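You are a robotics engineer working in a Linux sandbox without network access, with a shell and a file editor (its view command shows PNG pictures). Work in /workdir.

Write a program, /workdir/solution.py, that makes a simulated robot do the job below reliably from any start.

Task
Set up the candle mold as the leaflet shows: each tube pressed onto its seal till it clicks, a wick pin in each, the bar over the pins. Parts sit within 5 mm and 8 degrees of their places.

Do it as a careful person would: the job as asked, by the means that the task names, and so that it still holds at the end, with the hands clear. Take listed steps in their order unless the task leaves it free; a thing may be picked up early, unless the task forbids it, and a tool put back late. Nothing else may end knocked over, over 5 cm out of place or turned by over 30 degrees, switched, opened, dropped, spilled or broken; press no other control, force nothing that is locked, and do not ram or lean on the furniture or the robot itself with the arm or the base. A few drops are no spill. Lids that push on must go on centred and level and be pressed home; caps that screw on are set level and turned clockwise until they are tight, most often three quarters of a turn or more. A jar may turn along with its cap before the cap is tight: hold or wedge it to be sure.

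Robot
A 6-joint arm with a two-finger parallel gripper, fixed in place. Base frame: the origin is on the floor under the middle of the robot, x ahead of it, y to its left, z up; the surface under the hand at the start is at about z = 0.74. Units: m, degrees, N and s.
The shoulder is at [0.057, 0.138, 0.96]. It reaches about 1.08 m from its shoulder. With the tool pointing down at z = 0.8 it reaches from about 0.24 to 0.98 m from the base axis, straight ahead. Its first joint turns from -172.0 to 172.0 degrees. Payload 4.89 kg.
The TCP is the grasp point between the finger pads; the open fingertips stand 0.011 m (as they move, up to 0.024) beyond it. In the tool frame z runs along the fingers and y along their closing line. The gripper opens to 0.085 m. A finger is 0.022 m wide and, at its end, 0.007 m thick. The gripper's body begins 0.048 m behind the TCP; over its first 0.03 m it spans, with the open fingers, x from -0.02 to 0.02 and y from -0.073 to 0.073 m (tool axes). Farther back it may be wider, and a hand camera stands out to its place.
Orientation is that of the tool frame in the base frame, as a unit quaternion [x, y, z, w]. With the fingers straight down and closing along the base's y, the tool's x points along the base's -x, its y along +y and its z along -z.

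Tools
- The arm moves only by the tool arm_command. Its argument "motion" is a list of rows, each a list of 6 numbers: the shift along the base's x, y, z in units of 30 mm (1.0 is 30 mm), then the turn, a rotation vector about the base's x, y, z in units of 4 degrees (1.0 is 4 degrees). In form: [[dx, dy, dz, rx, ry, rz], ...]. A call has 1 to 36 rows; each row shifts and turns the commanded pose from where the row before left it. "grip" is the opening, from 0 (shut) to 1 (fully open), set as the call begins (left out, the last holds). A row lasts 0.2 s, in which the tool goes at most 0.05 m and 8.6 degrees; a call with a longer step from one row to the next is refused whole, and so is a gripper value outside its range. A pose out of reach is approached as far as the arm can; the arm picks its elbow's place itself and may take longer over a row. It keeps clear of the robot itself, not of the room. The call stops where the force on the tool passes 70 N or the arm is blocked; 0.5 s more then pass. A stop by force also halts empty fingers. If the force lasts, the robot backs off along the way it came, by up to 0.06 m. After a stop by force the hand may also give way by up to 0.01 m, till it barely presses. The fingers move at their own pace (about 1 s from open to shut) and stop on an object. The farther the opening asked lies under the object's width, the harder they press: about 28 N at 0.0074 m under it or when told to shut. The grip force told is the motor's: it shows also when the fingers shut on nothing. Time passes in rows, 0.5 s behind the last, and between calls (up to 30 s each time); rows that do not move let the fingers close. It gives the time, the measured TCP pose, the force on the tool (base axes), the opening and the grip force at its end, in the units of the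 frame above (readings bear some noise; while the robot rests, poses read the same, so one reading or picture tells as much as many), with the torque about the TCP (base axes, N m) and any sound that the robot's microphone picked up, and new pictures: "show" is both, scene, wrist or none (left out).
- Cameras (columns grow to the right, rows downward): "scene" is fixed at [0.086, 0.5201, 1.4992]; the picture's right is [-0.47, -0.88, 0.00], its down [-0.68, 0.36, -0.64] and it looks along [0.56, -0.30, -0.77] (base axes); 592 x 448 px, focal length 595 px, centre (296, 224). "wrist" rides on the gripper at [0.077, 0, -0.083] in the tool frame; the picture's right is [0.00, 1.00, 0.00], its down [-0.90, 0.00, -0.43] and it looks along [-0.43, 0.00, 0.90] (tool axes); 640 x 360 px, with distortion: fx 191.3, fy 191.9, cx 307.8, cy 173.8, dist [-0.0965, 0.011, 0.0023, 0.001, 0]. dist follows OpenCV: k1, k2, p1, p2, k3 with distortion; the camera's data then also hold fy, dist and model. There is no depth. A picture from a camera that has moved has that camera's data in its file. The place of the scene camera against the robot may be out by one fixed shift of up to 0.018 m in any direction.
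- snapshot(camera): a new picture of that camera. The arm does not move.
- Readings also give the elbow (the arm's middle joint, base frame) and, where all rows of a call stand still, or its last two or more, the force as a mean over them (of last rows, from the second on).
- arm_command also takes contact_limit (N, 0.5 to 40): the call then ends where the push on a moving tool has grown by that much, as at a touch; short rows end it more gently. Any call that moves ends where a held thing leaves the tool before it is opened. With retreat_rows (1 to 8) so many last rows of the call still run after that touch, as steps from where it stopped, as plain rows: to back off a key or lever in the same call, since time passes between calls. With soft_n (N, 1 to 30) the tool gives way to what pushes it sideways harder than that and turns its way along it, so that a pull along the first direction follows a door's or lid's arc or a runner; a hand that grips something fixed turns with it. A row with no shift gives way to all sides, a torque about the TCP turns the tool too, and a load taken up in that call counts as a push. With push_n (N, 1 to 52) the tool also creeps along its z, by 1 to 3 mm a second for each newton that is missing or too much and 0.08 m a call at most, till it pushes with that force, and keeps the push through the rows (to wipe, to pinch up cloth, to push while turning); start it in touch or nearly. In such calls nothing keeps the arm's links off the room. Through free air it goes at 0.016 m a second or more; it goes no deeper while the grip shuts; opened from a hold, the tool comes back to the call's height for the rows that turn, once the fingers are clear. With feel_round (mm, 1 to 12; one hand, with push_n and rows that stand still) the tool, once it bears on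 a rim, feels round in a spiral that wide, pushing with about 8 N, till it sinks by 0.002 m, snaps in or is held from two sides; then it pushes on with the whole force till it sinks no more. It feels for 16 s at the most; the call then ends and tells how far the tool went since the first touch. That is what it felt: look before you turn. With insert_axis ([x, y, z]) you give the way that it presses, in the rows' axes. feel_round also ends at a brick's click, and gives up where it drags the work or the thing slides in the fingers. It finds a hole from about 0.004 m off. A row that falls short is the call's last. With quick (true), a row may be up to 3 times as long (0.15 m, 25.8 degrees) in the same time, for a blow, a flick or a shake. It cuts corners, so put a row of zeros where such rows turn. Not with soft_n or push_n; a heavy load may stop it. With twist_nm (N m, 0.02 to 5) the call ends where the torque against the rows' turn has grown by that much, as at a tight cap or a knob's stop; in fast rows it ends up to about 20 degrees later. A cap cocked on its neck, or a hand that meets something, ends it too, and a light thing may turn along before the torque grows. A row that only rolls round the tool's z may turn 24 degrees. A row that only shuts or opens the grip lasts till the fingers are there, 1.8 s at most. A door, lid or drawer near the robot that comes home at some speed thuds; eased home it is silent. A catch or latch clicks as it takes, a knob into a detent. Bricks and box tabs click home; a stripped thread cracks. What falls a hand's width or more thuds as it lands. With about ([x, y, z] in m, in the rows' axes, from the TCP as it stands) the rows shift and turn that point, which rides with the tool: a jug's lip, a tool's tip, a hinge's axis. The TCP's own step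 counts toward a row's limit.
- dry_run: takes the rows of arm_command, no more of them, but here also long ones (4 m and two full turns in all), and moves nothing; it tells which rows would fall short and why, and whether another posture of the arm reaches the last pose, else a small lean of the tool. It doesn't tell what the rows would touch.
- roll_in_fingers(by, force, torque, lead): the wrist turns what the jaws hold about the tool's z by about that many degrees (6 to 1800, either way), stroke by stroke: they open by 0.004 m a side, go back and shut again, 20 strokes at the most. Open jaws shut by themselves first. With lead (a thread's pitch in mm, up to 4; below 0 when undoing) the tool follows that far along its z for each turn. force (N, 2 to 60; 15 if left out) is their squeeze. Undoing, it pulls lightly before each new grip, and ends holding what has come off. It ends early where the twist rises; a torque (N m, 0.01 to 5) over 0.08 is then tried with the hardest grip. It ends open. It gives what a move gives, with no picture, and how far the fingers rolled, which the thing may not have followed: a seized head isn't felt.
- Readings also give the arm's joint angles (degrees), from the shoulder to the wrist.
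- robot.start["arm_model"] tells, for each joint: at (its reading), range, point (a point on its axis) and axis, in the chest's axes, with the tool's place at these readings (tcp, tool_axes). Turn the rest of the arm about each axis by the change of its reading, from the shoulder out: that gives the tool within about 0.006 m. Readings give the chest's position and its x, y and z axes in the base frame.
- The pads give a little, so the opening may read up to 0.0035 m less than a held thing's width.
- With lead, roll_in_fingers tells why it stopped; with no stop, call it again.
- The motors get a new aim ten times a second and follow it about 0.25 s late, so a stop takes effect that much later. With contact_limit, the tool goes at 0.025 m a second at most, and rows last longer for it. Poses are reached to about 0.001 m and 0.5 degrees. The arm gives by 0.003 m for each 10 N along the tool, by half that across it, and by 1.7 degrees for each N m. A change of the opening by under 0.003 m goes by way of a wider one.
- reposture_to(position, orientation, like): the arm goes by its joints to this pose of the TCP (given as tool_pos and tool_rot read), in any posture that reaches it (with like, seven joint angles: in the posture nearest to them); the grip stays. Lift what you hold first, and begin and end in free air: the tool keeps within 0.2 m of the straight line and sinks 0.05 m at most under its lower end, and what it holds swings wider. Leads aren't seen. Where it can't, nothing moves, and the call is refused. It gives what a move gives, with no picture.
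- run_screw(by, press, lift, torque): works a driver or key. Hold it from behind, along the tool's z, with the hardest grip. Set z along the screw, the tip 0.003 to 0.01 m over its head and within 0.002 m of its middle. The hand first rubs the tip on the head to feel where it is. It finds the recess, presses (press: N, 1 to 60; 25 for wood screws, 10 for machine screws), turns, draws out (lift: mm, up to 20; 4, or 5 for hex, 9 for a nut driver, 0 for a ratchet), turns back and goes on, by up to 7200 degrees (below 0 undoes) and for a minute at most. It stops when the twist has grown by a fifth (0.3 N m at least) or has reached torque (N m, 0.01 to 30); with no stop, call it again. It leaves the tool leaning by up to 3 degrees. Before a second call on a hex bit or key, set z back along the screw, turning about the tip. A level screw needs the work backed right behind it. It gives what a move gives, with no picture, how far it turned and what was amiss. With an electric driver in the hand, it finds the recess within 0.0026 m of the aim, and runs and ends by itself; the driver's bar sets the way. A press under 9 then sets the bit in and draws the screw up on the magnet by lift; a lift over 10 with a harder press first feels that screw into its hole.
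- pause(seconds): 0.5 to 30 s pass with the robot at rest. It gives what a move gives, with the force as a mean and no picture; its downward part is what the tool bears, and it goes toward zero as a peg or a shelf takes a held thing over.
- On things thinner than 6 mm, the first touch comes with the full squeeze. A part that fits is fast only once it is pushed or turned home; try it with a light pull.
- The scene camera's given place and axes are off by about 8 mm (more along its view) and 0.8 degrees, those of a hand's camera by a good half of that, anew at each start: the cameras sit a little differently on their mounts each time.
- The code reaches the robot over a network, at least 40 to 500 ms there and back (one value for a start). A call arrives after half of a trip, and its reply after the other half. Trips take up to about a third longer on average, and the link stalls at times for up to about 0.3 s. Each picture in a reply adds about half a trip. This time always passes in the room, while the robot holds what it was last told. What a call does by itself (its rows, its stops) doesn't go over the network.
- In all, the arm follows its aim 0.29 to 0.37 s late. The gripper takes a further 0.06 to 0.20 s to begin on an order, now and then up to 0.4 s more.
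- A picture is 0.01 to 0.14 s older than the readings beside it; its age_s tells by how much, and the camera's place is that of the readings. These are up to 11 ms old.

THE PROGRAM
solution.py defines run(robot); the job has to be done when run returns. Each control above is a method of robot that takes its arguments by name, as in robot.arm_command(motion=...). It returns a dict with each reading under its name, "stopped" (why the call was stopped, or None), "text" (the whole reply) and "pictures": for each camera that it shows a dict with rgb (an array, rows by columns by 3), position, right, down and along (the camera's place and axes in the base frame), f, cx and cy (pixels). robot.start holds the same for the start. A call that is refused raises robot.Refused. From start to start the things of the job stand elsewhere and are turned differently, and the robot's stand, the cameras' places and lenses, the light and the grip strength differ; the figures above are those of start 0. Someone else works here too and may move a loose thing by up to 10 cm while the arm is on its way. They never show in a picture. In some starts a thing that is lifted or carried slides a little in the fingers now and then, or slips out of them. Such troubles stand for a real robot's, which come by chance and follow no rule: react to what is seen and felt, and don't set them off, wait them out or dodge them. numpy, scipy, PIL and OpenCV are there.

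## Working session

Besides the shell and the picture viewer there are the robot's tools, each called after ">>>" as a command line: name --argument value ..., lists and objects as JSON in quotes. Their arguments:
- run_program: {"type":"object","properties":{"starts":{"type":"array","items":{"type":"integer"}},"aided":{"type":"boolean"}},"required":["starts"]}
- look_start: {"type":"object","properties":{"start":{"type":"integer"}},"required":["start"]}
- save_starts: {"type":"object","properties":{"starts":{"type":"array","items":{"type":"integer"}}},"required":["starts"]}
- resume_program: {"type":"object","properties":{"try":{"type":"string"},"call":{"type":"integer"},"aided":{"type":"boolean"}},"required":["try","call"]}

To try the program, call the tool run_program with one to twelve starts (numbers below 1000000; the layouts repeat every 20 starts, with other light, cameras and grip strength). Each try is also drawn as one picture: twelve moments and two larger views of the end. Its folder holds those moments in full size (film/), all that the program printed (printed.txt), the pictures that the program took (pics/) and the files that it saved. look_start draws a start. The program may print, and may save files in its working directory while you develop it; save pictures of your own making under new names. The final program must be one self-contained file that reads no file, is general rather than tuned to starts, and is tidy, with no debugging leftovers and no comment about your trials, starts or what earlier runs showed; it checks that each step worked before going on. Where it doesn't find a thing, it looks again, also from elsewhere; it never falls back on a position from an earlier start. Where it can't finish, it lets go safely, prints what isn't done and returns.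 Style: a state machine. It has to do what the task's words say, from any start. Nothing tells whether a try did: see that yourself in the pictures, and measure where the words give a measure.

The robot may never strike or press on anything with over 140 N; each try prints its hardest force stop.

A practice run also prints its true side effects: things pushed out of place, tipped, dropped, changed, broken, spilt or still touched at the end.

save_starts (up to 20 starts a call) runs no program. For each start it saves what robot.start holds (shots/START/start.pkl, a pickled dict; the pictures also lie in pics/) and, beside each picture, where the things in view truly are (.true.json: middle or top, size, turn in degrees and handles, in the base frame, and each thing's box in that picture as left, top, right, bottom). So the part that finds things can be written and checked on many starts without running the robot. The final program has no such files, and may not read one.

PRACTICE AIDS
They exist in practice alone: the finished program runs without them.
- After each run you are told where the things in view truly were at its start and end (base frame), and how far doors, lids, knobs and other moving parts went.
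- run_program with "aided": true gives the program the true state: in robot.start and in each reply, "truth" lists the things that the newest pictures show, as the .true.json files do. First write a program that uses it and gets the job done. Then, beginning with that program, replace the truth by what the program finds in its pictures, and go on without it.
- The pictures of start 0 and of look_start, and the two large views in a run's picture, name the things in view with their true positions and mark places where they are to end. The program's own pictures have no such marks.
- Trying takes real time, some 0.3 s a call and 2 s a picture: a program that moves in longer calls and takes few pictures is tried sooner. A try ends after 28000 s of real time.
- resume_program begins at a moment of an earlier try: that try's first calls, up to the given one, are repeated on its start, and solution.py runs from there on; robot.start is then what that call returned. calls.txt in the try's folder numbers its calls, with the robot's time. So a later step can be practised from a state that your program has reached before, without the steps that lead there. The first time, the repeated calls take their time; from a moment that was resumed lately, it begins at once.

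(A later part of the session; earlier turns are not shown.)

```bash
cd /workdir; cat src/b_fit.py src/c_find.py src/c_fallen.py
```

```text
# ---------------------------------------------------------------- outlines and their fit

@dataclass
class Edge:
    """Points of a part's outline. One of the colour mixes drops outward there, or peaks in a line of this width."""
    points: np.ndarray
    tangents: np.ndarray
    mixes: list
    contrast: float
    width: float = 0.0
    inside: np.ndarray = None

    def only(self, chosen):
        return replace(self, points=self.points[chosen], tangents=self.tangents[chosen], inside=self.inside[chosen])


@dataclass
class Match:
    """A fitted pose. For each edge: the share in sight, of that the share found, and how closely it fits (0 to 1)."""
    pose: np.ndarray
    seen: np.ndarray
    found: np.ndarray
    closeness: np.ndarray
    correction: np.ndarray


def trace(corners, spacing, mixes=(), contrast=0, width=0.0):
    """The edge along a closed convex loop of corners."""
    sides = np.roll(corners, -1, 0) - corners
    counts = np.maximum(np.round(np.linalg.norm(sides, axis=1) / spacing), 1).astype(int)
    index = np.repeat(np.arange(len(corners)), counts)
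    share = (np.arange(len(index)) - (np.cumsum(counts) - counts)[index] + 0.5) / counts[index]
    return Edge(corners[index] + sides[index] * share[:, None], unit(sides[index]), mixes, contrast, width,
                np.tile(corners.mean(0), (len(index), 1)))


def joined(edges):
    """One edge of several that look alike."""
    return replace(edges[0], **{name: np.vstack([getattr(edge, name) for edge in edges])
                                for name in ("points", "tangents", "inside")})


def facing(edge, eye):
    """How squarely the outer wall along a level edge faces the eye, from -1 to 1."""
    return (np.cross(edge.tangents, UP) * unit(eye - edge.points)).sum(1)


def silhouette(corners, eye):
    """The loop of a convex body's corners that bounds it as seen from the eye."""
    rays = corners - eye
    along = unit(rays.mean(0))
    right = unit(np.cross(along, [0.61, 0.79, 0.03]))
    flat = np.c_[rays @ right, rays @ np.cross(along, right)] / np.maximum(rays @ along, 1e-3)[:, None]
    return corners[cv2.convexHull((1000 * flat).astype(np.float32), returnPoints=False).ravel()]


def seal_offset(shape):
    return np.array([(SHAPES.index(shape) - 1) * SEAL_PITCH, 0, 0])


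def base_outline(eye):
    edges = []
    for shape in SHAPES:
        rings = ((SEAL_WIDTH, 0), (SEAL_WIDTH, SEAL_HEIGHT - 0.003), (SEAL_WIDTH - 0.005, SEAL_HEIGHT))
        seal = np.vstack([polygon(SIDES[shape], width, PLATE[2] + z) for width, z in rings]) + seal_offset(shape)
        edges.append(trace(silhouette(seal, eye), 0.003, [(0.35, 0, -1)], 5))
    edges.append(trace(rectangle(LABEL[0], LABEL[1], PLATE[2]) + [0, LABEL[2], 0], 0.004, [(0, 1, 0)], 10))
    plate = np.vstack([rectangle(*PLATE[:2], z) for z in (0, PLATE[2] - 0.001)])
    return edges + [trace(silhouette(plate, eye), 0.008, [(0, -1, 0.95)], 3)]


def tube_outline(shape):
    """The step from the dark inside to the rim, the bright rim, and the near side of the foot's flange."""
    sides, extra = SIDES[shape], 0.0007 if shape == "round" else 0
    mouth = trace(polygon(sides, MOUTH_WIDTH + extra, TUBE_HEIGHT - 0.001), 0.004, [(-0.3, -0.4, -0.3)], 10)
    rim = trace(polygon(sides, RIM_WIDTH + extra, TUBE_HEIGHT - 0.001), 0.004, [(0.4, 0, 0.6)], 5, 0.002)
    flange = trace(polygon(sides, FLANGE_WIDTH, 0.002), 0.004, [(0.4, 0, 0.6)], 5, 0.002)

    def outline(eye):
        return [mouth, rim, flange.only(facing(flange, eye) > 0.05)]
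    return outline


def pin_outline(eye):
    """The brass foot and the rod."""
    rod = np.outer(np.linspace(0.025, PIN_HEIGHT - 0.008, 16), UP)
    return [trace(polygon(32, FOOT_WIDTH, FOOT_HEIGHT), 0.004, [(0.8, 0.2, -1), (0.6, 0, 0)], 9),
            Edge(rod, np.tile(UP, (len(rod), 1)), [(0.3, 0.2, -1)], 5, ROD_WIDTH)]


def pin_top_outline(eye):
    """The end of the rod, which stands out of the tube and the bar."""
    rod = np.outer(np.linspace(PIN_HEIGHT - 0.02, PIN_HEIGHT - 0.005, 8), UP)
    return [Edge(rod, np.tile(UP, (len(rod), 1)), [(0.3, 0.2, -1), (0, 1, -1)], 4, ROD_WIDTH)]


def bar_outline(eye):
    """The top face and its three holes."""
    holes = [trace(polygon(12, HOLE_WIDTH, BAR[2]) + seal_offset(shape), 0.004, [(-1, 0, 0.4)], 7) for shape in SHAPES]
    return [trace(rectangle(*BAR), 0.005, [(1, -0.2, -0.6)], 7), joined(holes)]


def leaflet_face():
    half, _, height = LEAFLET[0] / 2, *LEAFLET[1:]
    return np.array([[-half, 0, 0], [half, 0, 0], [half, LEAFLET_LEAN, height], [-half, LEAFLET_LEAN, height]])


def leaflet_outline(eye):
    return [trace(leaflet_face(), 0.01, [(1, 0, 0)], 8)]


def search_edge(view, edge, pose, reach):
    """Looks across an edge, up to reach pixels: its points in sight, how far off it lies, and if it shows."""
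    points = apply(pose, edge.points)
    pixels = view.project(points)
    in_sight = view.shows(pixels)
    points, pixels = points[in_sight], pixels[in_sight]
    if not len(points):
        return points, np.zeros((0, 3)), np.zeros(0), np.zeros(0, bool)
    moves = (view.project(points[:, None] + 1e-4 * np.eye(3)) - pixels[:, None]) / 1e-4
    tangents = unit(np.einsum("ni,nij->nj", edge.tangents[in_sight] @ pose[:3, :3].T, moves))
    normals = tangents[:, ::-1] * [1, -1]
    if not edge.width:
        normals *= np.sign(((pixels - view.project(apply(pose, edge.inside[in_sight]))) * normals).sum(1))[:, None]
    blur = max(0.7, 0.42 * edge.width * np.median(view.scale(points)))
    steps = np.arange(-np.ceil(reach + 3 * blur), np.ceil(reach + 3 * blur) + 0.1, 0.5)
    profiles = view.colours(pixels[:, None] + normals[:, None] * steps[:, None]) @ np.transpose(edge.mixes)
    profiles -= profiles.mean(1, keepdims=True)
    order = 2 if edge.width else 1
    response = -gaussian_filter1d(profiles, 2 * blur, axis=1, order=order, mode="nearest").min(2) * (2 * blur) ** order
    peaks = np.zeros_like(response)
    peaks[:, 1:-1] = (response[:, 1:-1] >= response[:, :-2]) & (response[:, 1:-1] > response[:, 2:])
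    ranked = peaks * response * (np.abs(steps) <= reach) * np.exp(-0.5 * (steps / reach) ** 2)
    rows, best = np.arange(len(points)), np.clip(ranked.argmax(1), 1, len(steps) - 2)
    before, top, after = (response[rows, best + k] for k in (-1, 0, 1))
    offsets = steps[best] + 0.25 * np.clip((before - after) / np.minimum(before - 2 * top + after, -1e-6), -1, 1)
    shown = (ranked[rows, best] > 0) & (top > 0.7 * edge.contrast)
    return points, np.einsum("nij,nj->ni", moves, normals), offsets, shown


def without_blur(errors):
    """An edge's errors in pixels, less the small common part that a soft picture causes."""
    return errors - np.clip(np.median(errors), -0.8, 0.8) if len(errors) > 10 else errors


def fit(outline, pose, views, freedom, reaches=(5, 3, 2, 1.5), axes=np.eye(3), pivot=None, camera_freedom=None):
    """Moves a pose till its outline lies on the pictures' edges.

    freedom: how far it may be off, as three shifts along the axes and three turns about the pivot.
    With camera_freedom, a correction of the camera's place that all views share is fitted too.
    """
    pivot = pose[:3, 3] if pivot is None else pivot
    freedom = np.r_[freedom, np.zeros(6) if camera_freedom is None else camera_freedom]
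    start, total = pose, np.zeros(12)
    for reach in reaches:
        slopes, offsets, slack, tally = [], [], [], []
        for view in views:
            edges = outline(apply(inverse(pose), view.eye))
            for edge in edges:
                points, normals, offset, shown = search_edge(view, edge, pose, reach)
                camera = view.given[:3, :3]
                slope = np.c_[normals @ axes, np.radians(np.cross(points - pivot - axes @ total[:3], normals)) @ axes,
                              -normals @ camera, -np.radians(np.cross(points - view.eye, normals)) @ camera]
                slopes.append(slope[shown] * freedom)
                offsets.append(offset[shown])
                slack.append(0.6 + 0.0004 * view.scale(points[shown]))
                tally.append((len(edge.points), len(points), shown.sum()))
        slopes, offsets, step = np.vstack(slopes), np.concatenate(offsets), np.zeros(12)
        for spread in (reach, reach / 2, reach / 3, reach / 4):
            weights = 3 / (1 + ((offsets - slopes @ step) / spread) ** 2) ** 2
            step = np.linalg.solve((slopes.T * weights) @ slopes + np.eye(12),
                                   (slopes.T * weights) @ offsets - total / np.maximum(freedom, 1e-12))
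        total += step * freedom
        rotation = turn(axes @ total[3:6])
        pose = make_pose(pivot + axes @ total[:3] + rotation @ (start[:3, 3] - pivot), rotation @ start[:3, :3])
        if camera_freedom is not None:
            for view in views:
                view.correct(total[6:])
    tally = np.array(tally)
    ends = np.cumsum(tally[:-1, 2])
    errors = [np.abs(without_blur(error)) / allowed
              for error, allowed in zip(np.split(offsets - slopes @ step, ends), slack)]
    columns = tally[:, 0], tally[:, 1], [(e < 1).sum() for e in errors], [np.exp(-2 * e ** 2).sum() for e in errors]
    count, seen, found, closeness = (np.reshape(column, (len(views), -1)).sum(0) for column in columns)
    return Match(pose, seen / np.maximum(count, 1), *np.array([found, closeness]) / np.maximum(seen, 1), total[6:])


def find_leaflet(views, base):
    """The pose of the leaflet's lower edge, looked for behind the base, or None."""
    face = leaflet_face()
    border = trace(face, 0.025)
    outward = np.cross(border.tangents, unit(np.cross(face[1] - face[0], face[3] - face[0])))
    places = list(itertools.product(np.arange(-0.2, 0.21, 0.015), np.arange(0.07, 0.30, 0.01), range(-16, 17, 4)))
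    poses = base @ np.array([upright([x, y, 0], yaw) for x, y, yaw in places])
    score = np.zeros(len(poses))
    for view in views:
        paper = (view.rgb.min(2) > 0.75 * view.rgb.max(2)) & (view.rgb[..., 0] > 0.98 * view.rgb[..., 1])
        paper &= view.rgb[..., 1] > 175
        sides = []
        for points in (border.points - 0.01 * outward, border.points + 0.012 * outward):
            pixels = view.project(np.einsum("pij,nj->pni", poses[:, :3, :3], points) + poses[:, None, :3, 3])
            on_paper = map_coordinates(paper.astype(float), [pixels[..., 1], pixels[..., 0]], order=0)
            sides.append((on_paper, view.shows(pixels)))
        score += ((sides[0][0] - sides[1][0]) * (sides[0][1] & sides[1][1])).mean(1)
    match = fit(leaflet_outline, poses[score.argmax()], views, (0.01, 0.01, 0, 0, 0, 5), (8, 5, 3, 3))
    return match.pose if score.max() > 0.12 * len(views) else None


# ---------------------------------------------------------------- the parts

@dataclass(eq=False)
class Kind:
    """A kind of part. period: the turn after which it looks the same, 0 for any turn.

    loops: its convex pieces as (corners, height). sure: the shares of its first two edges that must show.
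    """
    name: str
    outline: object
    loops: list
    period: float
    width: float
    height: float
    sure: tuple


TUBES = [Kind(f"{shape} tube", tube_outline(shape), [(polygon(min(SIDES[shape], 12), FLANGE_WIDTH, 0), TUBE_HEIGHT)],
              period, TUBE_WIDTH, TUBE_HEIGHT, (0.55, 0.55)) for shape, period in zip(SHAPES, (0, 90, 60))]
PIN = Kind("wick pin", pin_outline, [(polygon(8, FOOT_WIDTH, 0), FOOT_HEIGHT), (polygon(6, ROD_WIDTH, 0), PIN_HEIGHT)],
           0, ROD_WIDTH, PIN_HEIGHT, (0.45, 0.45))
WICK_BAR = Kind("wick bar", bar_outline, [(rectangle(*BAR[:2], 0), BAR[2])], 180, BAR[1], BAR[2], (0.6, 0.4))


@dataclass(eq=False)
class Part:
    kind: Kind
    pose: np.ndarray
    quality: float = 1.0
    fallen: bool = False

    @property
    def middle(self):
        return apply(self.pose, UP * self.kind.height / 2)


def is_sure(kind, match):
    return match.seen[0] > 0.25 and (match.found[:2] > kind.sure).all()


def likely_places(kind, views, frame, extent, count):
    """Upright poses around a frame where the kind's first edge lies on steps of colour in the pictures."""
    cell = 0.002
    edge = kind.outline(UP)[0]
    xs, ys = (np.arange(-half, half, cell) for half in extent)
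    points = apply(frame, np.stack(np.broadcast_arrays(xs, ys[:, None], edge.points[0, 2]), -1))
    slopes, weights = np.zeros((2, len(ys), len(xs)), np.float32), np.zeros((len(ys), len(xs)), np.float32)
    for view in views:
        pixels = view.project(points).astype(np.float32)
        level = cv2.remap(view.rgb @ np.float32(edge.mixes[0]), pixels, None, cv2.INTER_LINEAR)
        slope = np.array(np.gradient(cv2.GaussianBlur(level, (0, 0), 0.7)))[::-1]
        weight = view.shows(pixels) * np.clip(view.scale(points) / 250 - 0.7, 0, 1)
        slopes += weight * slope / (np.hypot(*slope) + 0.5 * edge.contrast)
        weights += weight
    slopes /= np.maximum(weights, 0.5)
    size = int(np.linalg.norm(edge.points[:, :2], axis=1).max() / cell) + 3
    yaws = np.arange(0, kind.period or 1, 150 / size)
    scores = np.zeros((len(yaws), len(ys), len(xs)), np.float32)
    for score, yaw in zip(scores, yaws):
        spots = np.round(edge.points @ turn(UP * yaw).T / cell).astype(int) + size
        inward = np.cross(UP, edge.tangents) @ turn(UP * yaw).T
        for slope, component in zip(slopes, inward.T):
            kernel = np.zeros((2 * size + 1, 2 * size + 1), np.float32)
            np.add.at(kernel, (spots[:, 1], spots[:, 0]), component / len(spots))
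            score += cv2.filter2D(slope, -1, kernel, borderType=cv2.BORDER_CONSTANT)
    best, best_yaw = scores.max(0), yaws[scores.argmax(0)]
    peaks = np.argwhere((best == maximum_filter(best, 15)) & (best > 0.3))
    peaks = sorted(peaks, key=lambda peak: -best[tuple(peak)])[:count]
    return [frame @ upright([xs[j], ys[i], 0], best_yaw[i, j]) for i, j in peaks]


def fit_standing(kind, pose, views):
    return fit(kind.outline, pose, views, (0.005, 0.005, 0, 0, 0, 8 if kind.period else 0), (4, 2.5, 1.5))


def find_standing(kinds, views, frame, extent, may_stand):
    """The parts that stand upright around a frame, the best fitting first, no two in one place."""
    def sure_parts(guesses):
        matches = [(kind, fit_standing(kind, pose, views)) for kind, pose in guesses if may_stand(pose)]
        return [Part(kind, match.pose, match.closeness[:2].mean()) for kind, match in matches if is_sure(kind, match)]

    offers = sure_parts((kind, pose) for kind in kinds
                        for pose in likely_places(kind, views, frame, extent, 9 if kind is PIN else 4))
    offers += sure_parts([(kind, tube.pose @ upright(np.zeros(3), yaw))
                          for tube in offers if tube.kind in TUBES for kind in TUBES if kind in kinds
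                          and not any(other.kind is kind and apart(other.pose, tube.pose) < 0.01 for other in offers)
                          for yaw in np.arange(0, kind.period or 1, 20)])
    parts = []
    for offer in sorted(offers, key=lambda offer: -offer.quality):
        alike = sum(part.kind is offer.kind for part in parts)
        if alike < (3 if offer.kind is PIN else 1) and all(apart(part.pose, offer.pose) > 0.02 for part in parts):
            parts.append(offer)
    return parts


def fit_held(kind, hold, view):
    """Where a part sits in the fingers now, given where it sat before, or None. Both are poses in the tool frame.

    Between flat pads it can only slide along them, mostly downward, and swing about their closing line.
    """
    closing, tcp = view.tool[:3, 1], view.tool[:3, 3]
    axes = np.c_[np.cross(closing, way_out(view.tool)), closing, way_out(view.tool)]

    def attempt(shift, sink, swing, freedom, reaches):
        guess = make_pose(tcp + axes @ [shift, 0, -sink], turn(closing * swing)) @ shifted(view.tool @ hold, -tcp)
        return fit(kind.outline, guess, [view], freedom, reaches, axes, tcp)

    def quality(match):
        return (match.closeness * match.seen).mean()

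    kept = attempt(0, 0, 0, (0.0003, 0.0005, 0.003, 0.3, 0.3 if kind is PIN else 1.0, 0.5), (4, 2.5, 1.5, 1.5))
    if not (is_sure(kind, kept) and kept.found.mean() > 0.75):
        sinks = [attempt(0, sink, 0, (0.0005, 0.0005, 0.004, 0.3, 0.5, 0.5), (6, 4, 2.5, 1.5))
                 for sink in np.arange(-0.012, 0.037, 0.004)]
        swings = [attempt(*guess, (0.003, 0.0005, 0.004, 0.3, 5, 0.5), (8, 5, 3, 1.5))
                  for guess in itertools.product((-0.004, 0.004), (0, 0.008, 0.016), range(-21, 22, 7))]
        for other in (max(sinks, key=quality), max(swings, key=quality)):
            kept = other if quality(other) > quality(kept) + 0.08 else kept
    return inverse(view.tool) @ kept.pose if is_sure(kind, kept) else None


# ---------------------------------------------------------------- parts that have fallen

def likeness(kind, rgb):
    """How much each pixel has the colour of bare metal, brass or wood, from 0 to 1."""
    red, green, blue = np.moveaxis(rgb + 5, -1, 0)
    warmth, greenness = (red - blue) / (red + blue), 2 * green / (red + blue) - 1
    if kind in TUBES:
        neutral, mirroring = np.clip((0.15 - np.abs(greenness)) / 0.06, 0, 1), np.clip((165 - green) / 40, 0, 0.8)
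        return np.maximum(neutral, mirroring) * (warmth > -0.075) * (warmth < 0.11)
    warm = np.clip((warmth - 0.1) / 0.1, 0, 1) * ~is_red(rgb)
    return warm * (warmth < 0.45) * (red > green) if kind is WICK_BAR else warm


def fallen_outline(kind):
    """The outline of a part in any pose: its silhouette, and what tells its ends or faces apart."""
    def tube(eye):
        sides = min(SIDES[SHAPES[TUBES.index(kind)]], 24)
        mixes = [(0.2, 0.2, 0.2), (-0.2, -0.2, -0.2), (0.9, -1.8, 0.9), (-0.9, 1.8, -0.9)]
        corners = polygon(sides, TUBE_WIDTH, 0)
        faces = facing(trace(corners, 1), eye) > 0
        ridges = corners[faces != np.roll(faces, 1) if sides > 6 else faces | np.roll(faces, 1)]
        points = (ridges[:, None] + np.outer(np.arange(0.008, TUBE_HEIGHT, 0.006), UP)).reshape(-1, 3)
        edges = [Edge(points, np.tile(UP, (len(points), 1)), mixes, 5, inside=points + [1, 2, 0])]
        for width, z, end_on in ((FLANGE_OUTSIDE, 0, eye[2] < 0), (TUBE_WIDTH, TUBE_HEIGHT, eye[2] > TUBE_HEIGHT)):
            end = trace(polygon(sides, width, z), 0.005, mixes, 5)
            edges.append(end.only(end_on | (facing(end, eye) > 0)))
        crease = trace(polygon(sides, TUBE_WIDTH + 0.001, FLANGE_HEIGHT), 0.003, [(-0.3, -0.4, -0.3)], 4, 0.001)
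        return [joined(edges), crease.only((facing(crease, eye) > 0.4) & (eye[2] > 0.005))]

    def pin(eye):
        foot = np.vstack([polygon(24, FOOT_WIDTH, z) for z in (0, FOOT_HEIGHT)])
        return [trace(silhouette(foot, eye), 0.004, [(0.8, 0.2, -1)], 7), pin_outline(eye)[1]]

    def bar(eye):
        box = np.vstack([rectangle(*BAR[:2], z) for z in (0, BAR[2])])
        holes = bar_outline(eye)[1]
        return [trace(silhouette(box, eye), 0.006, [(1, -0.6, -0.4)], 5), holes.only(unit(eye - holes.points)[:, 2] > 0.3)]
    return pin if kind is PIN else bar if kind is WICK_BAR else tube


def fit_fallen(kind, pose, views):
    """Fits a part freely, from each of the poses that fill about the same space as this one."""
    middle, outline = make_pose(UP * kind.height / 2), fallen_outline(kind)
    if kind is WICK_BAR:
        turns = [turn([roll, 0, 0]) for roll in range(0, 360, 30)]
    else:
        turns = [turn([flip, 0, 0]) @ turn(UP * roll) for flip in ((0,) if kind is PIN else (0, 180))
                 for roll in np.arange(0, kind.period or 1, 15)]
    freedom = (0.006, 0.006, 0.006, 8, 8, 12 if kind.period else 0)
    guesses = [pose @ middle @ make_pose(np.zeros(3), rotation) @ inverse(middle) for rotation in turns]
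    matches = [fit(outline, guess, views, freedom, (8, 5, 3, 2, 1.5), guess[:3, :3], (guess @ middle)[:3, 3])
               for guess in guesses]
    return max(matches, key=lambda match: match.closeness[0] + 0.4 * (match.closeness[1] - 0.45) * (match.seen[1] > 0))


def colour_votes(kind, views, points):
    """For each point, the share of the pictures in which it has the kind's colour."""
    votes, counts = np.zeros((2, len(points)))
    for view in views:
        pixels = view.project(points)
        shown = view.shows(pixels) & (view.scale(points) > 350)
        column, row = np.round(pixels[shown]).astype(int).T
        votes[shown] += cv2.dilate(likeness(kind, view.rgb), np.ones((2, 2) if kind is PIN else (1, 1)))[row, column]
        counts += shown
    return votes / np.maximum(counts + 0.5, 3)


def probe_points(kind):
    """Points within a part, and points in the air around it, reckoned from its middle."""
    inner, outer = [], []
    for corners, height in kind.loops:
        ring = trace(corners, 0.02).points
        outward = unit(ring * [0.02 if kind is WICK_BAR else 1, 1, 0])
        for z in np.linspace(0.001, height - 0.001, int(height / 0.025) + 2):
            inner.append(ring - 0.002 * outward + UP * z)
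            outer.append(ring + 0.012 * outward + UP * z)
    return np.vstack(inner) - UP * kind.height / 2, np.vstack(outer) - UP * kind.height / 2


def likely_poses(kind, views, frame, extent, known, count=4):
    """Poses in which a part fills space that has its colour in all pictures and that no known thing takes up."""
    cell, random = 0.004, np.random.default_rng(0)
    low, high = np.array([-extent[0], -extent[1], -0.006]), np.array([*extent, 0.2])
    grid = np.stack(np.meshgrid(*(np.arange(a, b, cell) for a, b in zip(low, high)), indexing="ij"), -1)
    points = apply(frame, grid.reshape(-1, 3))
    votes = colour_votes(kind, views, points) * (grid[..., 2].ravel() > -0.004)
    filled = votes.copy()
    for prism in known:
        likely = np.flatnonzero(filled > 0.2)
        filled[likely[prism.distance(points[likely]) < 0.002]] = 0
    votes, filled = votes.reshape(grid.shape[:3]), filled.reshape(grid.shape[:3])
    inner, outer = probe_points(kind)

    def mean_at(volume, probes, centres, rotations):
        spots = probes @ rotations.as_matrix().transpose(0, 2, 1) + centres[:, None]
        return map_coordinates(volume, np.moveaxis((spots - low) / cell, -1, 0), order=1).mean(1)

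    blobs = uniform_filter(filled, max(int(0.7 * kind.width / cell), 2), mode="constant")
    blobs -= 0.5 * uniform_filter(votes, 21) + grid[..., 2]
    offers = []
    while len(offers) < 2 * count and blobs.max() > 0.25:
        seed = grid[np.unravel_index(blobs.argmax(), blobs.shape)]
        rotations = Rotation.from_quat(random.normal(size=(6000, 4)))
        centres = seed - rotations.apply(inner[random.integers(len(inner), size=6000)] * random.random((6000, 1)) ** 0.3)
        for spread in (1.0, 0.7, 0.5, 0.3, 0.2, 0.1):
            score = mean_at(filled, inner, centres, rotations) - 0.6 * mean_at(votes, outer, centres, rotations)
            best = np.repeat(np.argsort(-score)[:int(60 * spread)], 30)
            pose = make_pose(centres[best[0]], rotations[best[0]].as_matrix())
            centres = centres[best] + random.normal(0, 0.006 * spread, (len(best), 3))
            rotations = Rotation.from_rotvec(random.normal(0, 0.15 * spread, (len(best), 3))) * rotations[best]
        repeated = any(np.linalg.norm((other - pose)[:3, 3]) < 0.012 for _, other in offers)
        offers.append((score.max() - pose[2, 3] - repeated, pose))
        for spot in (seed, *apply(pose, inner)):
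            near = np.round((spot - low) / cell).astype(int)
            blobs[tuple(slice(max(i - 5, 0), max(i + 6, 0)) for i in near)] = 0
    offers.sort(key=lambda offer: -offer[0])
    return [frame @ pose @ make_pose(-UP * kind.height / 2) for score, pose in offers[:count] if score > 0.1]


def is_sure_fallen(match):
    return match.seen[0] > 0.3 and match.closeness[0] > 0.42 and match.found[1] > 0.3


def find_fallen(kinds, views, frame, extent, known):
    """The best fitting part of these kinds in any pose, or None."""
    matches = [(kind, fit_fallen(kind, pose, views)) for kind in kinds
               for pose in likely_poses(kind, views, frame, extent, known)]
    parts = [Part(kind, match.pose, match.closeness[0], True) for kind, match in matches if is_sure_fallen(match)]
    return max(parts, key=lambda part: part.quality, default=None)
```

```bash
cd /workdir; cat dev/fault.py dev/trace.py dev/show.sh; cat runs/015_start14/printed.txt | head; grep -n "^==\|DROP\|fallen" runs/015_start14/log.txt | cut -c1-170 | sed -n 18,140p
```

```text
# dev only: drops parts on purpose
import os as _os
_rng = np.random.default_rng(int(_os.getcwd().split('start')[-1]) + 7)
_bring = Job.bring_over; _drops = []
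def _drop(self, step, spread):
    f = self.arm.follow
    def follow(way, **o):
        self.arm.follow = f
        a = _rng.uniform(0, 360); off = turn(UP * a) @ [_rng.uniform(*spread), 0, 0] + UP * _rng.uniform(0, .03)
        n = len(way); way = [shifted(p, off * max(0, (i + 1 - n / 2) / (n / 2))) for i, p in enumerate(way)]
        cut = n - int(_rng.integers(1, 5))
        f(way[:cut]); f(way[cut:], grip=(self.part.kind.width + .012) / FULL_OPENING); f([way[-1]] * 3); self.arm.grip(0)
        log('   DROP', step.words, off * 1000); _drops.append(step)
        return False
    self.arm.follow = follow
    r = _bring(self, step); self.arm.follow = f
    return r
_SPREAD = {0: (.012, .05), 1: (.008, .03), 2: (.004, .03)}
if MODE == 'collect':
    _stage = int(_os.getcwd().split('start')[-1]) % 3
    def bring_over(self, step):
        if step.stage < _stage: return _bring(self, step)
        _drop(self, step, _SPREAD[step.stage]); self.let_go(); step.done = True
        raise StopIteration
    Job.bring_over = bring_over
    _carry = Job.carry
    def carry(self):
        try: return _carry(self)
        except StopIteration:
            if all(s.done for s in self.steps if s.stage <= _stage + (_stage == 1)):
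                self.last_seen = self.base[:3, 3]; self.notice = lambda *a: []; self.is_in_place = lambda *a: False
                for _ in range(4): self.search()
                return State.END
            return State.CHOOSE
    Job.carry = carry
else:
    def bring_over(self, step):
        if step.stage is not None and step not in _drops and len(_drops) < MAXDROPS and _rng.random() < PDROP[step.stage]:
            return _drop(self, step, _SPREAD[step.stage])
        return _bring(self, step)
    Job.bring_over = bring_over


import pickle as _pickle, time as _time, traceback as _tb
np.set_printoptions(suppress=True, linewidth=200, precision=1)
_LOG = open('log.txt', 'w'); _PICS = []; _J = []
def log(*a): print(*a, file=_LOG, flush=True)
def _ps(p): return '%s y%.1f t%.1f' % (p[:3, 3] * 1000, yaw_of(p), tilt_of(p))
def _fmt(x):
    if isinstance(x, np.ndarray) and x.shape == (4, 4): return _ps(x)
    if isinstance(x, Match): return '%s seen %s found %s' % (_ps(x.pose), (x.seen * 100).round(), (x.found * 100).round())
    if isinstance(x, Kind): return x.name
    if isinstance(x, Part): return x.kind.name + ' ' + _ps(x.pose)
    if isinstance(x, (list, tuple)): return '[' + ', '.join(map(_fmt, x)) + ']'
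    if isinstance(x, View): return 'V'
    if isinstance(x, float): return '%.4f' % x
    return str(x)
def _wrap(cls, name, before=False):
    f = getattr(cls, name)
    def g(self, *a, **k):
        if before:
            j = self; log('== %s t=%s cpu=%.0f' % (name, j.arm.reply['clock'], _time.process_time()), j.step.words if j.step else '')
        r = f(self, *a, **k)
        if not before: log('   %s -> %s' % (name, _fmt(r)))
        return r
    setattr(cls, name, g)
for _s in State:
    if _s is not State.END: _wrap(Job, _s.name.lower(), True)
for _n in ('notice', 'plan', 'is_in_place', 'rests_for', 'bring_over', 'notice_fallen'): _wrap(Job, _n)
_follow = Arm.follow; _N = [0]
def follow(self, poses, **o):
    r = _follow(self, poses, **o); l = self.reply; _N[0] += (len(poses) + 35) // 36
    if len(poses) > 2 or not r or set(o) - {'show'} or l.get('heard'):
        log('     #%d' % _N[0], len(poses), o, (self.pose[:3, 3] * 1000), 'err', (self.pose - poses[-1])[:3, 3] * 1000, 'F', l['ft_force'], 'g', l['grip_width'], l.get('heard') or '', l['stopped'] or '')
    if l.get('pictures'):
        j = _J[0]
        _PICS.append(dict(reply={a: b for a, b in l.items() if a not in ('scene', 'wrist')}, call=_N[0], correction=self.correction, hold=j.hold, base=j.base, part=j.part and (j.part.kind.name, j.part.pose), where=[f.name for f in _tb.extract_stack()[-7:-2] if f.name not in 'g run']))
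        log('     pic %d #%d' % (len(_PICS) - 1, _N[0]))
        if 'truth' in l and j.part and j.hold is not None:
            T = [t for t in l['truth'] if t['name'].replace(' mold', '') == j.part.kind.name]
            t = min(T, key=lambda t: np.linalg.norm(t['centre'] - self.pose[:3, 3]), default=None)
            if t: log('       true', t['centre'], t['yaw'], t['tilt'], 'in tool', apply(inverse(self.pose), t['centre']) * 1000)
    return r
Arm.follow = follow
_fh = fit_held
def fit_held(kind, hold, view):
    r = _fh(kind, hold, view); c = UP * kind.height / 2
    log('   held', apply(hold, c) * 1000, '->', None if r is None else (apply(r, c) * 1000, turn_between(hold, r)), _fmt(_last[0]).split('seen')[1]); return r
_sure = is_sure; _last = [None]
def is_sure(kind, match):
    _last[0] = match
    if _tb.extract_stack()[-2].name in ('still_there',): log('   fit', _fmt(match))
    return _sure(kind, match)
_fit = fit
def fit(*a, **k):
    m = _fit(*a, **k)
    if _tb.extract_stack()[-2].name == 'is_in_place': log('   in place', _fmt(m), (m.pose - a[1])[:2, 3] * 1000)
    return m
_sf = is_sure_fallen
def is_sure_fallen(m):
    if m.closeness[0] > .3: log('   fallen', _fmt(m), (m.closeness * 100).round())
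    return _sf(m)
def run(robot):
    j = Job(robot); _J.append(j)
    try: j.run()
    finally: _pickle.dump(_PICS, open('pics.pkl', 'wb'))
show () 
{ 
    awk -v a="$2" -v b="$3" '/^==/{t=substr($3,3)+0} t>=a&&t<=b' runs/$1/log.txt | grep -v "pic " | cut -c1-${4:-210}
}
The robot refused a call: row 1 steps farther than a row can; nothing moved
The robot refused a call: row 1 steps farther than a row can; nothing moved
144:== carry t=203.4 cpu=21 the six-sided tube on its seal
150:== recover t=207.7 cpu=22 the six-sided tube on its seal
152:== choose t=211.2 cpu=22 the six-sided tube on its seal
153:== search t=211.2 cpu=22 the six-sided tube on its seal
164:== choose t=227.5 cpu=26 the six-sided tube on its seal
166:== approach t=227.5 cpu=26 the six-sided tube on its seal
168:== recover t=227.5 cpu=35 the six-sided tube on its seal
169:== choose t=242.5 cpu=35 the six-sided tube on its seal
170:== search t=242.5 cpu=35 the six-sided tube on its seal
181:== choose t=258.1 cpu=40 the six-sided tube on its seal
183:== approach t=258.1 cpu=40 the six-sided tube on its seal
185:== recover t=258.1 cpu=50 the six-sided tube on its seal
186:== choose t=274.1 cpu=50 the six-sided tube on its seal
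187:== search t=274.1 cpu=50 the six-sided tube on its seal
198:== choose t=289.6 cpu=54 the six-sided tube on its seal
199:== search t=289.6 cpu=54 the six-sided tube on its seal
219:   fallen [548.4 544.8 760.9] y15.5 t92.4 seen [57. 40.] found [ 77. 100.] [59. 87.]
220:   fallen [879.2 371.5 772.3] y53.6 t96.0 seen [66. 17.] found [43. 56.] [34. 47.]
221:   fallen [952.1 298.6 763.3] y-134.6 t88.2 seen [71. 50.] found [44. 28.] [36. 24.]
240:   fallen [548.3 544.6 760.8] y11.3 t91.4 seen [100. 100.] found [80. 97.] [70. 89.]
241:   notice_fallen -> True
242:== choose t=394.1 cpu=72 the six-sided tube on its seal
245:== approach t=394.1 cpu=72 the six-sided tube on the table
249:== grip t=400.5 cpu=72 the six-sided tube on the table
255:== put_down t=414.7 cpu=72 the six-sided tube on the table
260:== release t=425.2 cpu=73 the six-sided tube on the table
263:== choose t=430.1 cpu=73 the six-sided tube on the table
264:== search t=430.1 cpu=73 the six-sided tube on the table
275:== choose t=447.7 cpu=77 the six-sided tube on the table
277:== approach t=447.7 cpu=77 the six-sided tube on its seal
284:== grip t=458.6 cpu=79 the six-sided tube on its seal
299:== carry t=478.8 cpu=79 the six-sided tube on its seal
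304:== recover t=483.7 cpu=79 the six-sided tube on its seal
306:== choose t=487.6 cpu=79 the six-sided tube on its seal
307:== search t=487.6 cpu=79 the six-sided tube on its seal
318:== choose t=501.4 cpu=84 the six-sided tube on its seal
320:== approach t=501.4 cpu=84 the six-sided tube on its seal
327:== grip t=512.3 cpu=86 the six-sided tube on its seal
343:== carry t=534.0 cpu=86 the six-sided tube on its seal
349:== seat t=543.4 cpu=86 the six-sided tube on its seal
359:== release t=558.8 cpu=86 the six-sided tube on its seal
366:== choose t=564.6 cpu=86 the six-sided tube on its seal
370:== approach t=564.6 cpu=86 a wick pin in the round tube
377:== grip t=569.1 cpu=88 a wick pin in the round tube
392:== carry t=590.8 cpu=88 a wick pin in the round tube
398:== seat t=598.7 cpu=89 a wick pin in the round tube
411:== release t=618.2 cpu=89 a wick pin in the round tube
418:== choose t=623.7 cpu=89 a wick pin in the round tube
421:== approach t=623.7 cpu=89 a wick pin in the square tube
428:== grip t=629.2 cpu=92 a wick pin in the square tube
442:== carry t=647.5 cpu=92 a wick pin in the square tube
447:== recover t=652.2 cpu=92 a wick pin in the square tube
449:== choose t=655.6 cpu=92 a wick pin in the square tube
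450:== search t=655.6 cpu=92 a wick pin in the square tube
461:== choose t=671.8 cpu=96 a wick pin in the square tube
464:== approach t=671.8 cpu=96 a wick pin in the square tube
471:== grip t=680.5 cpu=99 a wick pin in the square tube
485:== carry t=702.2 cpu=99 a wick pin in the square tube
491:== recover t=706.6 cpu=99 a wick pin in the square tube
493:== choose t=709.7 cpu=99 a wick pin in the square tube
494:== search t=709.7 cpu=99 a wick pin in the square tube
505:== choose t=724.5 cpu=105 a wick pin in the square tube
508:== approach t=724.5 cpu=105 a wick pin in the square tube
515:== grip t=734.7 cpu=107 a wick pin in the square tube
529:== carry t=754.1 cpu=107 a wick pin in the square tube
535:== seat t=760.6 cpu=107 a wick pin in the square tube
547:== release t=778.4 cpu=107 a wick pin in the square tube
554:== choose t=783.6 cpu=107 a wick pin in the square tube
556:== approach t=783.6 cpu=107 a wick pin in the six-sided tube
563:== grip t=788.4 cpu=110 a wick pin in the six-sided tube
577:== carry t=807.7 cpu=110 a wick pin in the six-sided tube
585:   DROP a wick pin in the six-sided tube [11.6 26.6 10.2]
587:== recover t=818.8 cpu=110 a wick pin in the six-sided tube
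589:== choose t=821.8 cpu=110 a wick pin in the six-sided tube
590:== search t=821.8 cpu=110 a wick pin in the six-sided tube
601:== choose t=836.1 cpu=114 a wick pin in the six-sided tube
602:== search t=836.1 cpu=114 a wick pin in the six-sided tube
624:   fallen [802.8 395.6 754.5] y29.2 t99.5 seen [87. 74.] found [80. 93.] [64. 74.]
643:   fallen [803.2 395.1 755. ] y29.1 t100.9 seen [100. 100.] found [76. 96.] [55. 76.]
644:   notice_fallen -> True
645:== choose t=946.5 cpu=131 a wick pin in the six-sided tube
649:== approach t=946.5 cpu=132 the wick pin on the table
653:== grip t=958.2 cpu=132 the wick pin on the table
659:== put_down t=978.8 cpu=132 the wick pin on the table
664:== release t=990.4 cpu=133 the wick pin on the table
667:== choose t=995.7 cpu=133 the wick pin on the table
668:== search t=995.7 cpu=133 the wick pin on the table
679:== choose t=1012.4 cpu=137 the wick pin on the table
680:== search t=1012.4 cpu=137 the wick pin on the table
702:   fallen [458.8 298.3 755.5] y-163.8 t101.0 seen [ 98. 100.] found [73. 85.] [57. 66.]
721:   fallen [458.3 298.1 755.6] y-164.1 t101.1 seen [100. 100.] found [69. 83.] [48. 61.]
722:   notice_fallen -> True
723:== choose t=1111.2 cpu=150 the wick pin on the table
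726:== approach t=1111.2 cpu=150 the wick pin on the table
730:== grip t=1123.0 cpu=150 the wick pin on the table
736:== put_down t=1143.1 cpu=150 the wick pin on the table
741:== release t=1153.0 cpu=150 the wick pin on the table
744:== choose t=1157.7 cpu=150 the wick pin on the table
745:== search t=1157.7 cpu=150 the wick pin on the table
756:== choose t=1176.8 cpu=155 the wick pin on the table
757:== search t=1176.8 cpu=155 the wick pin on the table
777:== choose t=1220.4 cpu=160 the wick pin on the table
779:== approach t=1220.4 cpu=160 a wick pin in the six-sided tube
786:== grip t=1228.7 cpu=162 a wick pin in the six-sided tube
801:== carry t=1250.7 cpu=162 a wick pin in the six-sided tube
807:== seat t=1259.2 cpu=162 a wick pin in the six-sided tube
819:== release t=1275.8 cpu=162 a wick pin in the six-sided tube
826:== choose t=1281.2 cpu=162 a wick pin in the six-sided tube
828:== approach t=1281.2 cpu=162 the bar over the pins
835:== grip t=1286.3 cpu=164 the bar over the pins
850:== carry t=1305.1 cpu=164 the bar over the pins
856:== seat t=1312.7 cpu=164 the bar over the pins
869:== release t=1330.7 cpu=164 the bar over the pins
876:== choose t=1336.0 cpu=164 the bar over the pins
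877:== inspect t=1336.0 cpu=164 the bar over the pins
```

```bash
cd /workdir; source dev/show.sh; show 015_start14 200 290 220; cat runs/015_start14/calls.txt | sed -n 80,95p | cut -c1-200; ls runs/015_start14
```

```text
== carry t=203.4 cpu=21 the six-sided tube on its seal
       true [0.511, 0.568, 0.789] -99.0 0 in tool [ 1.5 -0.  26.8]
   held [-0.1 -0.1 28. ] -> (array([ 0.2, -0.2, 27.4]), array([0.1, 0. , 0. ]))  [ 63.  58. 100.] found [100.  90.  92.]
     #83 33 {} [509.5 568.4 921.2] err [-274.6  320.4   67.9] F [0.1, -0.1, 0.1] g 0.0003  stopped in row 8: the held thing left the tool; the commanded pose is now the measured one
   bring_over -> False
== recover t=207.7 cpu=22 the six-sided tube on its seal
     #84 1 {'grip': 0.6823529411764705} [509.5 568.6 921.1] err [ 0.   0.2 -0.1] F [-0.6, -0.5, -0.3] g 0.0582  
== choose t=211.2 cpu=22 the six-sided tube on its seal
== search t=211.2 cpu=22 the six-sided tube on its seal
     #86 20 {'grip': 1.0} [576.  429.8 985.9] err [-0.6  0.9  0.5] F [0.1, -0.3, 0.1] g 0.0854  
       true [0.556, 0.508, 0.761] -169.0 92 in tool [-40.4  69.7 224.9]
     #88 10 {'grip': 1.0} [717.6 287.2 986.1] err [-0.3 -0.2  0.7] F [-0.1, 0.4, 0.0] g 0.0854  
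       true [0.556, 0.508, 0.761] -169.0 92 in tool [-41.  270.6 224.8]
     #90 10 {'grip': 1.0} [859.  146.4 985. ] err [-0.3  0.4 -0.4] F [-1.3, 0.0, -0.3] g 0.0854  
       true [0.556, 0.508, 0.761] -169.0 92 in tool [-40.8 470.1 223.5]
   notice -> [wick bar [600.3 149.4 738.4] y112.0 t0.0, wick pin [892.9 197.3 738.4] y-45.0 t0.0, wick pin [861.9 137.5 738.4] y-45.0 t0.0, wick pin [747.9 169.2 738.4] y-45.0 t0.0, six-sided tube [657.8 823.9 738.4] y-4
== choose t=227.5 cpu=26 the six-sided tube on its seal
   plan -> [6.5308, [657.8 823.9 803.4] y74.4 t144.0]
== approach t=227.5 cpu=26 the six-sided tube on its seal
   plan -> [6.5308, [657.8 823.9 803.4] y74.4 t144.0]
== recover t=227.5 cpu=35 the six-sided tube on its seal
== choose t=242.5 cpu=35 the six-sided tube on its seal
== search t=242.5 cpu=35 the six-sided tube on its seal
     #93 17 {'grip': 1.0} [575.6 429.2 986.4] err [-1.   0.3  1. ] F [-0.7, -0.1, -0.2] g 0.0854  
       true [0.556, 0.508, 0.761] -169.0 92 in tool [-41.1  70.  225.4]
     #95 10 {'grip': 1.0} [717.3 288.  985.5] err [-0.6  0.6  0.1] F [0.7, -0.2, -0.7] g 0.0854  
       true [0.556, 0.508, 0.761] -169.0 92 in tool [-40.7 269.7 224.2]
     #97 10 {'grip': 1.0} [859.2 146.5 986.1] err [-0.1  0.5  0.7] F [0.3, 0.2, -0.4] g 0.0854  
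       true [0.556, 0.508, 0.761] -169.0 92 in tool [-40.5 470.1 224.6]
   notice -> [wick pin [861.9 137.6 738.4] y-45.0 t0.0, wick pin [893.  197.4 738.4] y-45.0 t0.0, wick bar [600.3 149.5 738.4] y112.0 t0.0, wick pin [748.  169.3 738.4] y-45.0 t0.0, six-sided tube [657.6 827.7 738.4] y-4
== choose t=258.1 cpu=40 the six-sided tube on its seal
   plan -> [8.8101, [657.6 827.7 803.4] y74.0 t144.0]
== approach t=258.1 cpu=40 the six-sided tube on its seal
   plan -> [8.8101, [657.6 827.7 803.4] y74.0 t144.0]
== recover t=258.1 cpu=50 the six-sided tube on its seal
== choose t=274.1 cpu=50 the six-sided tube on its seal
== search t=274.1 cpu=50 the six-sided tube on its seal
     #100 17 {'grip': 1.0} [575.7 430.1 986. ] err [-0.9  1.2  0.6] F [-1.3, -0.3, 0.2] g 0.0854  
       true [0.556, 0.508, 0.761] -169.0 92 in tool [-40.4  69.5 225.1]
     #102 10 {'grip': 1.0} [716.9 287.6 986.2] err [-1.   0.2  0.8] F [-0.3, 0.5, -0.2] g 0.0854  
       true [0.556, 0.508, 0.761] -169.0 92 in tool [-41.3 269.7 224.9]
     #104 10 {'grip': 1.0} [858.6 146.4 985.9] err [-0.7  0.4  0.5] F [-0.2, 0.5, -0.8] g 0.0854  
       true [0.556, 0.508, 0.761] -169.0 92 in tool [-41.  469.8 224.4]
   notice -> [wick pin [862.1 137.5 738.4] y-45.0 t0.0, wick pin [893.2 197.3 738.4] y-45.0 t0.0, wick bar [600.3 149.3 738.4] y112.0 t0.0, wick pin [748.  169.2 738.4] y-45.0 t0.0]
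== choose t=289.6 cpu=54 the six-sided tube on its seal
== search t=289.6 cpu=54 the six-sided tube on its seal
     #106 32 {'grip': 1.0} [804.3 126.6 905.5] err [0.3 2.2 0.1] F [-0.3, 0.0, 0.2] g 0.0854  
       true [0.556, 0.508, 0.761] -169.0 92 in tool [ 177.2 -418.5  146.5]
     #108 15 {'grip': 1.0} [881.3  69.5 883.1] err [-0.3  1.7 -1. ] F [-0.7, -0.4, -0.4] g 0.0854  
       true [0.556, 0.508, 0.761] -169.0 92 in tool [ 438.7 -190.2  290.6]
     #110 18 {'grip': 1.0} [813.  129.9 936. ] err [ 0.8  2.2 -0.7] F [0.5, -0.5, 0.2] g 0.0854  
       true [0.556, 0.508, 0.761] -169.0 92 in tool [426.3 238.6  30.7]
     #112 19 {'grip': 1.0} [851.8 104.1 883.3] err [-1.2  1.4 -0.8] F [-0.4, 0.3, 0.0] g 0.0854  
       true [0.556, 0.508, 0.761] -169.0 92 in tool [ 43.4 493.3 142.7]
     #114 18 {'grip': 1.0} [846.7  98.7 935.8] err [ 0.1  1.7 -0.9] F [-0.4, 0.6, 0.6] g 0.0854  
       true [0.556, 0.508, 0.761] -169.0 92 in tool [-246.9  382.9  274.1]
     #116 15 {'grip': 1.0} [842.6 170.8 904.8] err [-0.7  2.1 -0.6] F [0.7, 0.1, 0.6] g 0.0854  
       true [0.556, 0.508, 0.761] -169.0 92 in tool [-441.4   35.6  142.7]
   notice -> [wick pin [861.9 137.4 738.4] y-45.0 t0.0, wick pin [893.  197.3 738.4] y-45.0 t0.0, wick bar [600.6 149.2 738.4] y111.9 t0.0, wick pin [747.9 169.2 738.4] y-45.0 t0.0]
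   fallen [548.4 544.8 760.9] y15.5 t92.4 seen [57. 40.] found [ 77. 100.] [59. 87.]
   fallen [879.2 371.5 772.3] y53.6 t96.0 seen [66. 17.] found [43. 56.] [34. 47.]
   fallen [952.1 298.6 763.3] y-134.6 t88.2 seen [71. 50.] found [44. 28.] [36. 24.]
     #119 49 {'grip': 1.0} [554.  482.  925.3] err [-1.6  1.  -1. ] F [-0.1, 0.5, 0.3] g 0.0854  
       true [0.556, 0.508, 0.761] -169.0 92 in tool [ 26.2   2.  164.4]
     #121 15 {'grip': 1.0} [617.1 455.  904. ] err [-1.4 -0.  -1. ] F [0.6, 0.3, -0.6] g 0.0854  
       true [0.556, 0.508, 0.761] -169.0 92 in tool [ 27.    1.9 162. ]
     #123 19 {'grip': 1.0} [503.4 499.6 956. ] err [-1.7  0.3 -1.7] F [0.4, 0.5, -0.5] g 0.0854  
       true [0.556, 0.508, 0.761] -169.0 92 in tool [ 15.7   0.4 201.5]
     #125 18 {'grip': 1.0} [594.3 579.1 904.3] err [-2.7  0.  -0.7] F [-0.3, 0.4, -0.6] g 0.0854  
       true [0.556, 0.508, 0.761] -169.0 92 in tool [ 26.5  -2.3 162.2]
     #127 19 {'grip': 1.0} [570.2 459.2 957.6] err [-2.9 -0.6 -0.1] F [-0.2, -0.6, 0.8] g 0.0854  
       true [0.556, 0.508, 0.761] -169.0 92 in tool [ 19.7  -2.1 202. ]
     #129 15 {'grip': 1.0} [527.5 516.8 926. ] err [-2.8 -0.6 -0.3] F [0.7, 0.3, -0.2] g 0.0854  
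       true [0.556, 0.508, 0.761] -169.0 92 in tool [ 30.4  -2.  164.9]
   fallen [548.3 544.6 760.8] y11.3 t91.4 seen [100. 100.] found [80. 97.] [70. 89.]
   notice_fallen -> True
80 201.1 s arm_command
81 203.4 s arm_command
82 204.7 s arm_command
83 207.7 s arm_command
84 209.8 s arm_command
85 211.2 s arm_command
86 216.3 s arm_command
87 217.7 s arm_command
88 221.2 s arm_command
89 222.5 s arm_command
90 226.1 s arm_command
91 227.5 s arm_command
92 242.5 s arm_command
93 247.1 s arm_command
94 248.4 s arm_command
95 252.0 s arm_command
calls.txt
film
film.png
log.txt
pics
pics.pkl
printed.txt
solution.py
```

```bash
cd /workdir; source dev/show.sh; grep -vn "arm_command$" runs/015_start14/calls.txt | head; show 015_start14 946 996 200; show 015_start14 1111 1160 200
```

```text
== choose t=946.5 cpu=131 a wick pin in the six-sided tube
   rests_for -> [wick pin [434.4 343.4 738.4] y-45.0 t0.0, wick pin [457.7 298.  760.2] y29.1 t100.9]
   plan -> [inf, None]
   plan -> [8.3477, [786.3 421.  767.6] y121.4 t163.2]
== approach t=946.5 cpu=132 the wick pin on the table
   plan -> [8.3477, [786.3 421.  767.6] y121.4 t163.2]
     #341 41 {'grip': 1.0} [767.  413.4 889. ] err [-1.4  2.4 -0.9] F [0.3, 0.6, 0.6] g 0.0853  
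   plan -> [7.3707, [786.3 421.  767.6] y121.4 t163.2]
== grip t=958.2 cpu=132 the wick pin on the table
     #342 1 {'grip': 0.2588235294117647} [767.  413.4 889.3] err [-1.4  2.4 -0.6] F [0.4, -0.5, -0.1] g 0.0218  
     #343 8 {} [778.  419.9 810.4] err [-2.   2.5 -0.6] F [-0.2, -0.2, 0.5] g 0.0218  
     #345 11 {'contact_limit': 5} [785.6 421.9 768. ] err [-0.7  0.9  0.4] F [0.6, -1.8, 1.5] g 0.0218  
     #351 1 {'grip': 0.0} [786.3 420.4 766.9] err [-0.  -0.6 -0.7] F [-0.4, -0.3, 2.5] g 0.0044  
     #352 5 {} [786.  420.9 778. ] err [-0.3 -0.1 -1.6] F [-0.2, 0.1, -0.3] g 0.0044  
== put_down t=978.8 cpu=132 the wick pin on the table
   rests_for -> [wick pin [434.4 343.4 738.4] y-45.0 t0.0, wick pin [457.7 298.  760.2] y29.1 t100.9]
     #353 35 {} [441.  323.1 800.7] err [ 0.1 -0.3 -1.4] F [-0.2, 0.6, -0.2] g 0.0044  
   bring_over -> True
     #354 15 {'contact_limit': 2.5} [441.6 323.5 767. ] err [ 0.7  0.1 28.6] F [0.7, -0.9, 1.6] g 0.0044  stopped in row 10: the force on the tool changed by as much as was asked; the commanded pose n
== release t=990.4 cpu=133 the wick pin on the table
     #355 1 {'grip': 0.26352941176470585} [440.9 323.6 767.9] err [-0.7  0.1  0.9] F [0.8, 0.6, 3.0] g 0.0228  
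     #356 12 {} [420.1 310.9 908.4] err [-0.4 -0.7 -0.5] F [0.4, -1.3, -0.2] g 0.0228  
== choose t=995.7 cpu=133 the wick pin on the table
== search t=995.7 cpu=133 the wick pin on the table
     #357 23 {'grip': 1.0} [575.3 429.9 984.9] err [-1.3  1.  -0.5] F [-0.4, 0.5, 0.2] g 0.0851  
       true [0.678, 0.354, 0.812] 6.0 0 in tool [ -18.6 -126.2  173. ]
     #359 10 {'grip': 1.0} [717.1 288.2 984.5] err [-0.8  0.8 -0.9] F [-0.8, -0.1, -0.4] g 0.0851  
       true [0.732, 0.3, 0.812] 37.0 0 in tool [-18.6  -2.2 172.5]
     #361 10 {'grip': 1.0} [858.5 146.2 984.9] err [-0.8  0.2 -0.5] F [0.4, -0.5, 0.4] g 0.0851  
       true [0.732, 0.3, 0.812] 37.0 0 in tool [-18.9 198.2 172.9]
   notice -> [wick bar [600.3 149.2 738.4] y112.0 t0.0]
== choose t=1111.2 cpu=150 the wick pin on the table
   rests_for -> [wick pin [406.1 258.6 738.4] y-45.0 t0.0, wick pin [430.1 213.6 760.5] y-164.1 t101.1]
   plan -> [4.3596, [437.6 339.4 766.1] y119.5 t148.8]
== approach t=1111.2 cpu=150 the wick pin on the table
   plan -> [4.3596, [437.6 339.4 766.1] y119.5 t148.8]
     #389 44 {'grip': 1.0} [443.5 343.1 885.4] err [-0.5  0.3 -0.4] F [-0.6, 0.8, -0.2] g 0.0851  
   plan -> [3.9216, [437.6 339.4 766.1] y119.5 t148.8]
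== grip t=1123.0 cpu=150 the wick pin on the table
     #390 1 {'grip': 0.2588235294117647} [443.4 343.1 885.4] err [-0.6  0.3 -0.4] F [0.3, -0.5, 0.1] g 0.0226  
     #391 8 {} [438.8 340.4 809.1] err [-1.1 -0.3 -0.9] F [-0.1, 0.5, -0.2] g 0.0226  
     #393 11 {'contact_limit': 5} [437.  340.2 766.9] err [-0.6  0.8  0.8] F [-1.7, -1.9, 4.2] g 0.022  
     #399 1 {'grip': 0.0} [439.2 339.1 766.4] err [ 1.6 -0.3  0.3] F [2.3, 1.3, 6.9] g 0.004  
     #400 5 {} [437.5 337.  774.9] err [-0.1 -2.4 -3.2] F [0.4, -0.5, -0.7] g 0.004  
== put_down t=1143.1 cpu=150 the wick pin on the table
   rests_for -> [wick pin [406.1 258.6 738.4] y-45.0 t0.0, wick pin [430.1 213.6 760.3] y-164.2 t101.0]
     #401 30 {} [411.5 237.3 807.4] err [-0.8 -2.9 -3.2] F [0.4, -0.6, 0.3] g 0.004  
   bring_over -> True
     #402 17 {'contact_limit': 2.5} [411.7 237.3 784.3] err [-0.6 -2.9 45.9] F [-0.2, -0.7, -0.7] g 0.004  stopped in row 8: the force on the tool changed by as much as was asked; the commanded pose n
== release t=1153.0 cpu=150 the wick pin on the table
     #403 1 {'grip': 0.2588235294117647} [411.7 237.3 784.5] err [0.  0.  0.2] F [0.7, 0.2, -0.3] g 0.022  
     #404 10 {} [411.5 237.8 905.1] err [0.3 0.6 0.8] F [0.1, 0.7, 0.2] g 0.022  
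== choose t=1157.7 cpu=150 the wick pin on the table
== search t=1157.7 cpu=150 the wick pin on the table
     #405 35 {'grip': 1.0} [577.5 429.8 984.4] err [ 0.9  0.9 -1. ] F [0.0, -0.7, 0.0] g 0.0853  
       true [0.678, 0.354, 0.812] 6.0 0 in tool [ -17.5 -125.5  171.8]
     #407 10 {'grip': 1.0} [718.7 287.9 984.6] err [ 0.8  0.5 -0.8] F [0.0, 0.0, 0.3] g 0.0853  
       true [0.732, 0.3, 0.812] 37.0 0 in tool [-17.9  -1.8 172.7]
     #409 10 {'grip': 1.0} [861.  147.1 984.5] err [ 1.7  1.1 -0.9] F [-0.4, -0.2, -0.1] g 0.0853  
       true [0.732, 0.3, 0.812] 37.0 0 in tool [-16.9 198.3 173.5]
   notice -> [wick bar [600.3 149.5 738.4] y112.0 t0.0]
```

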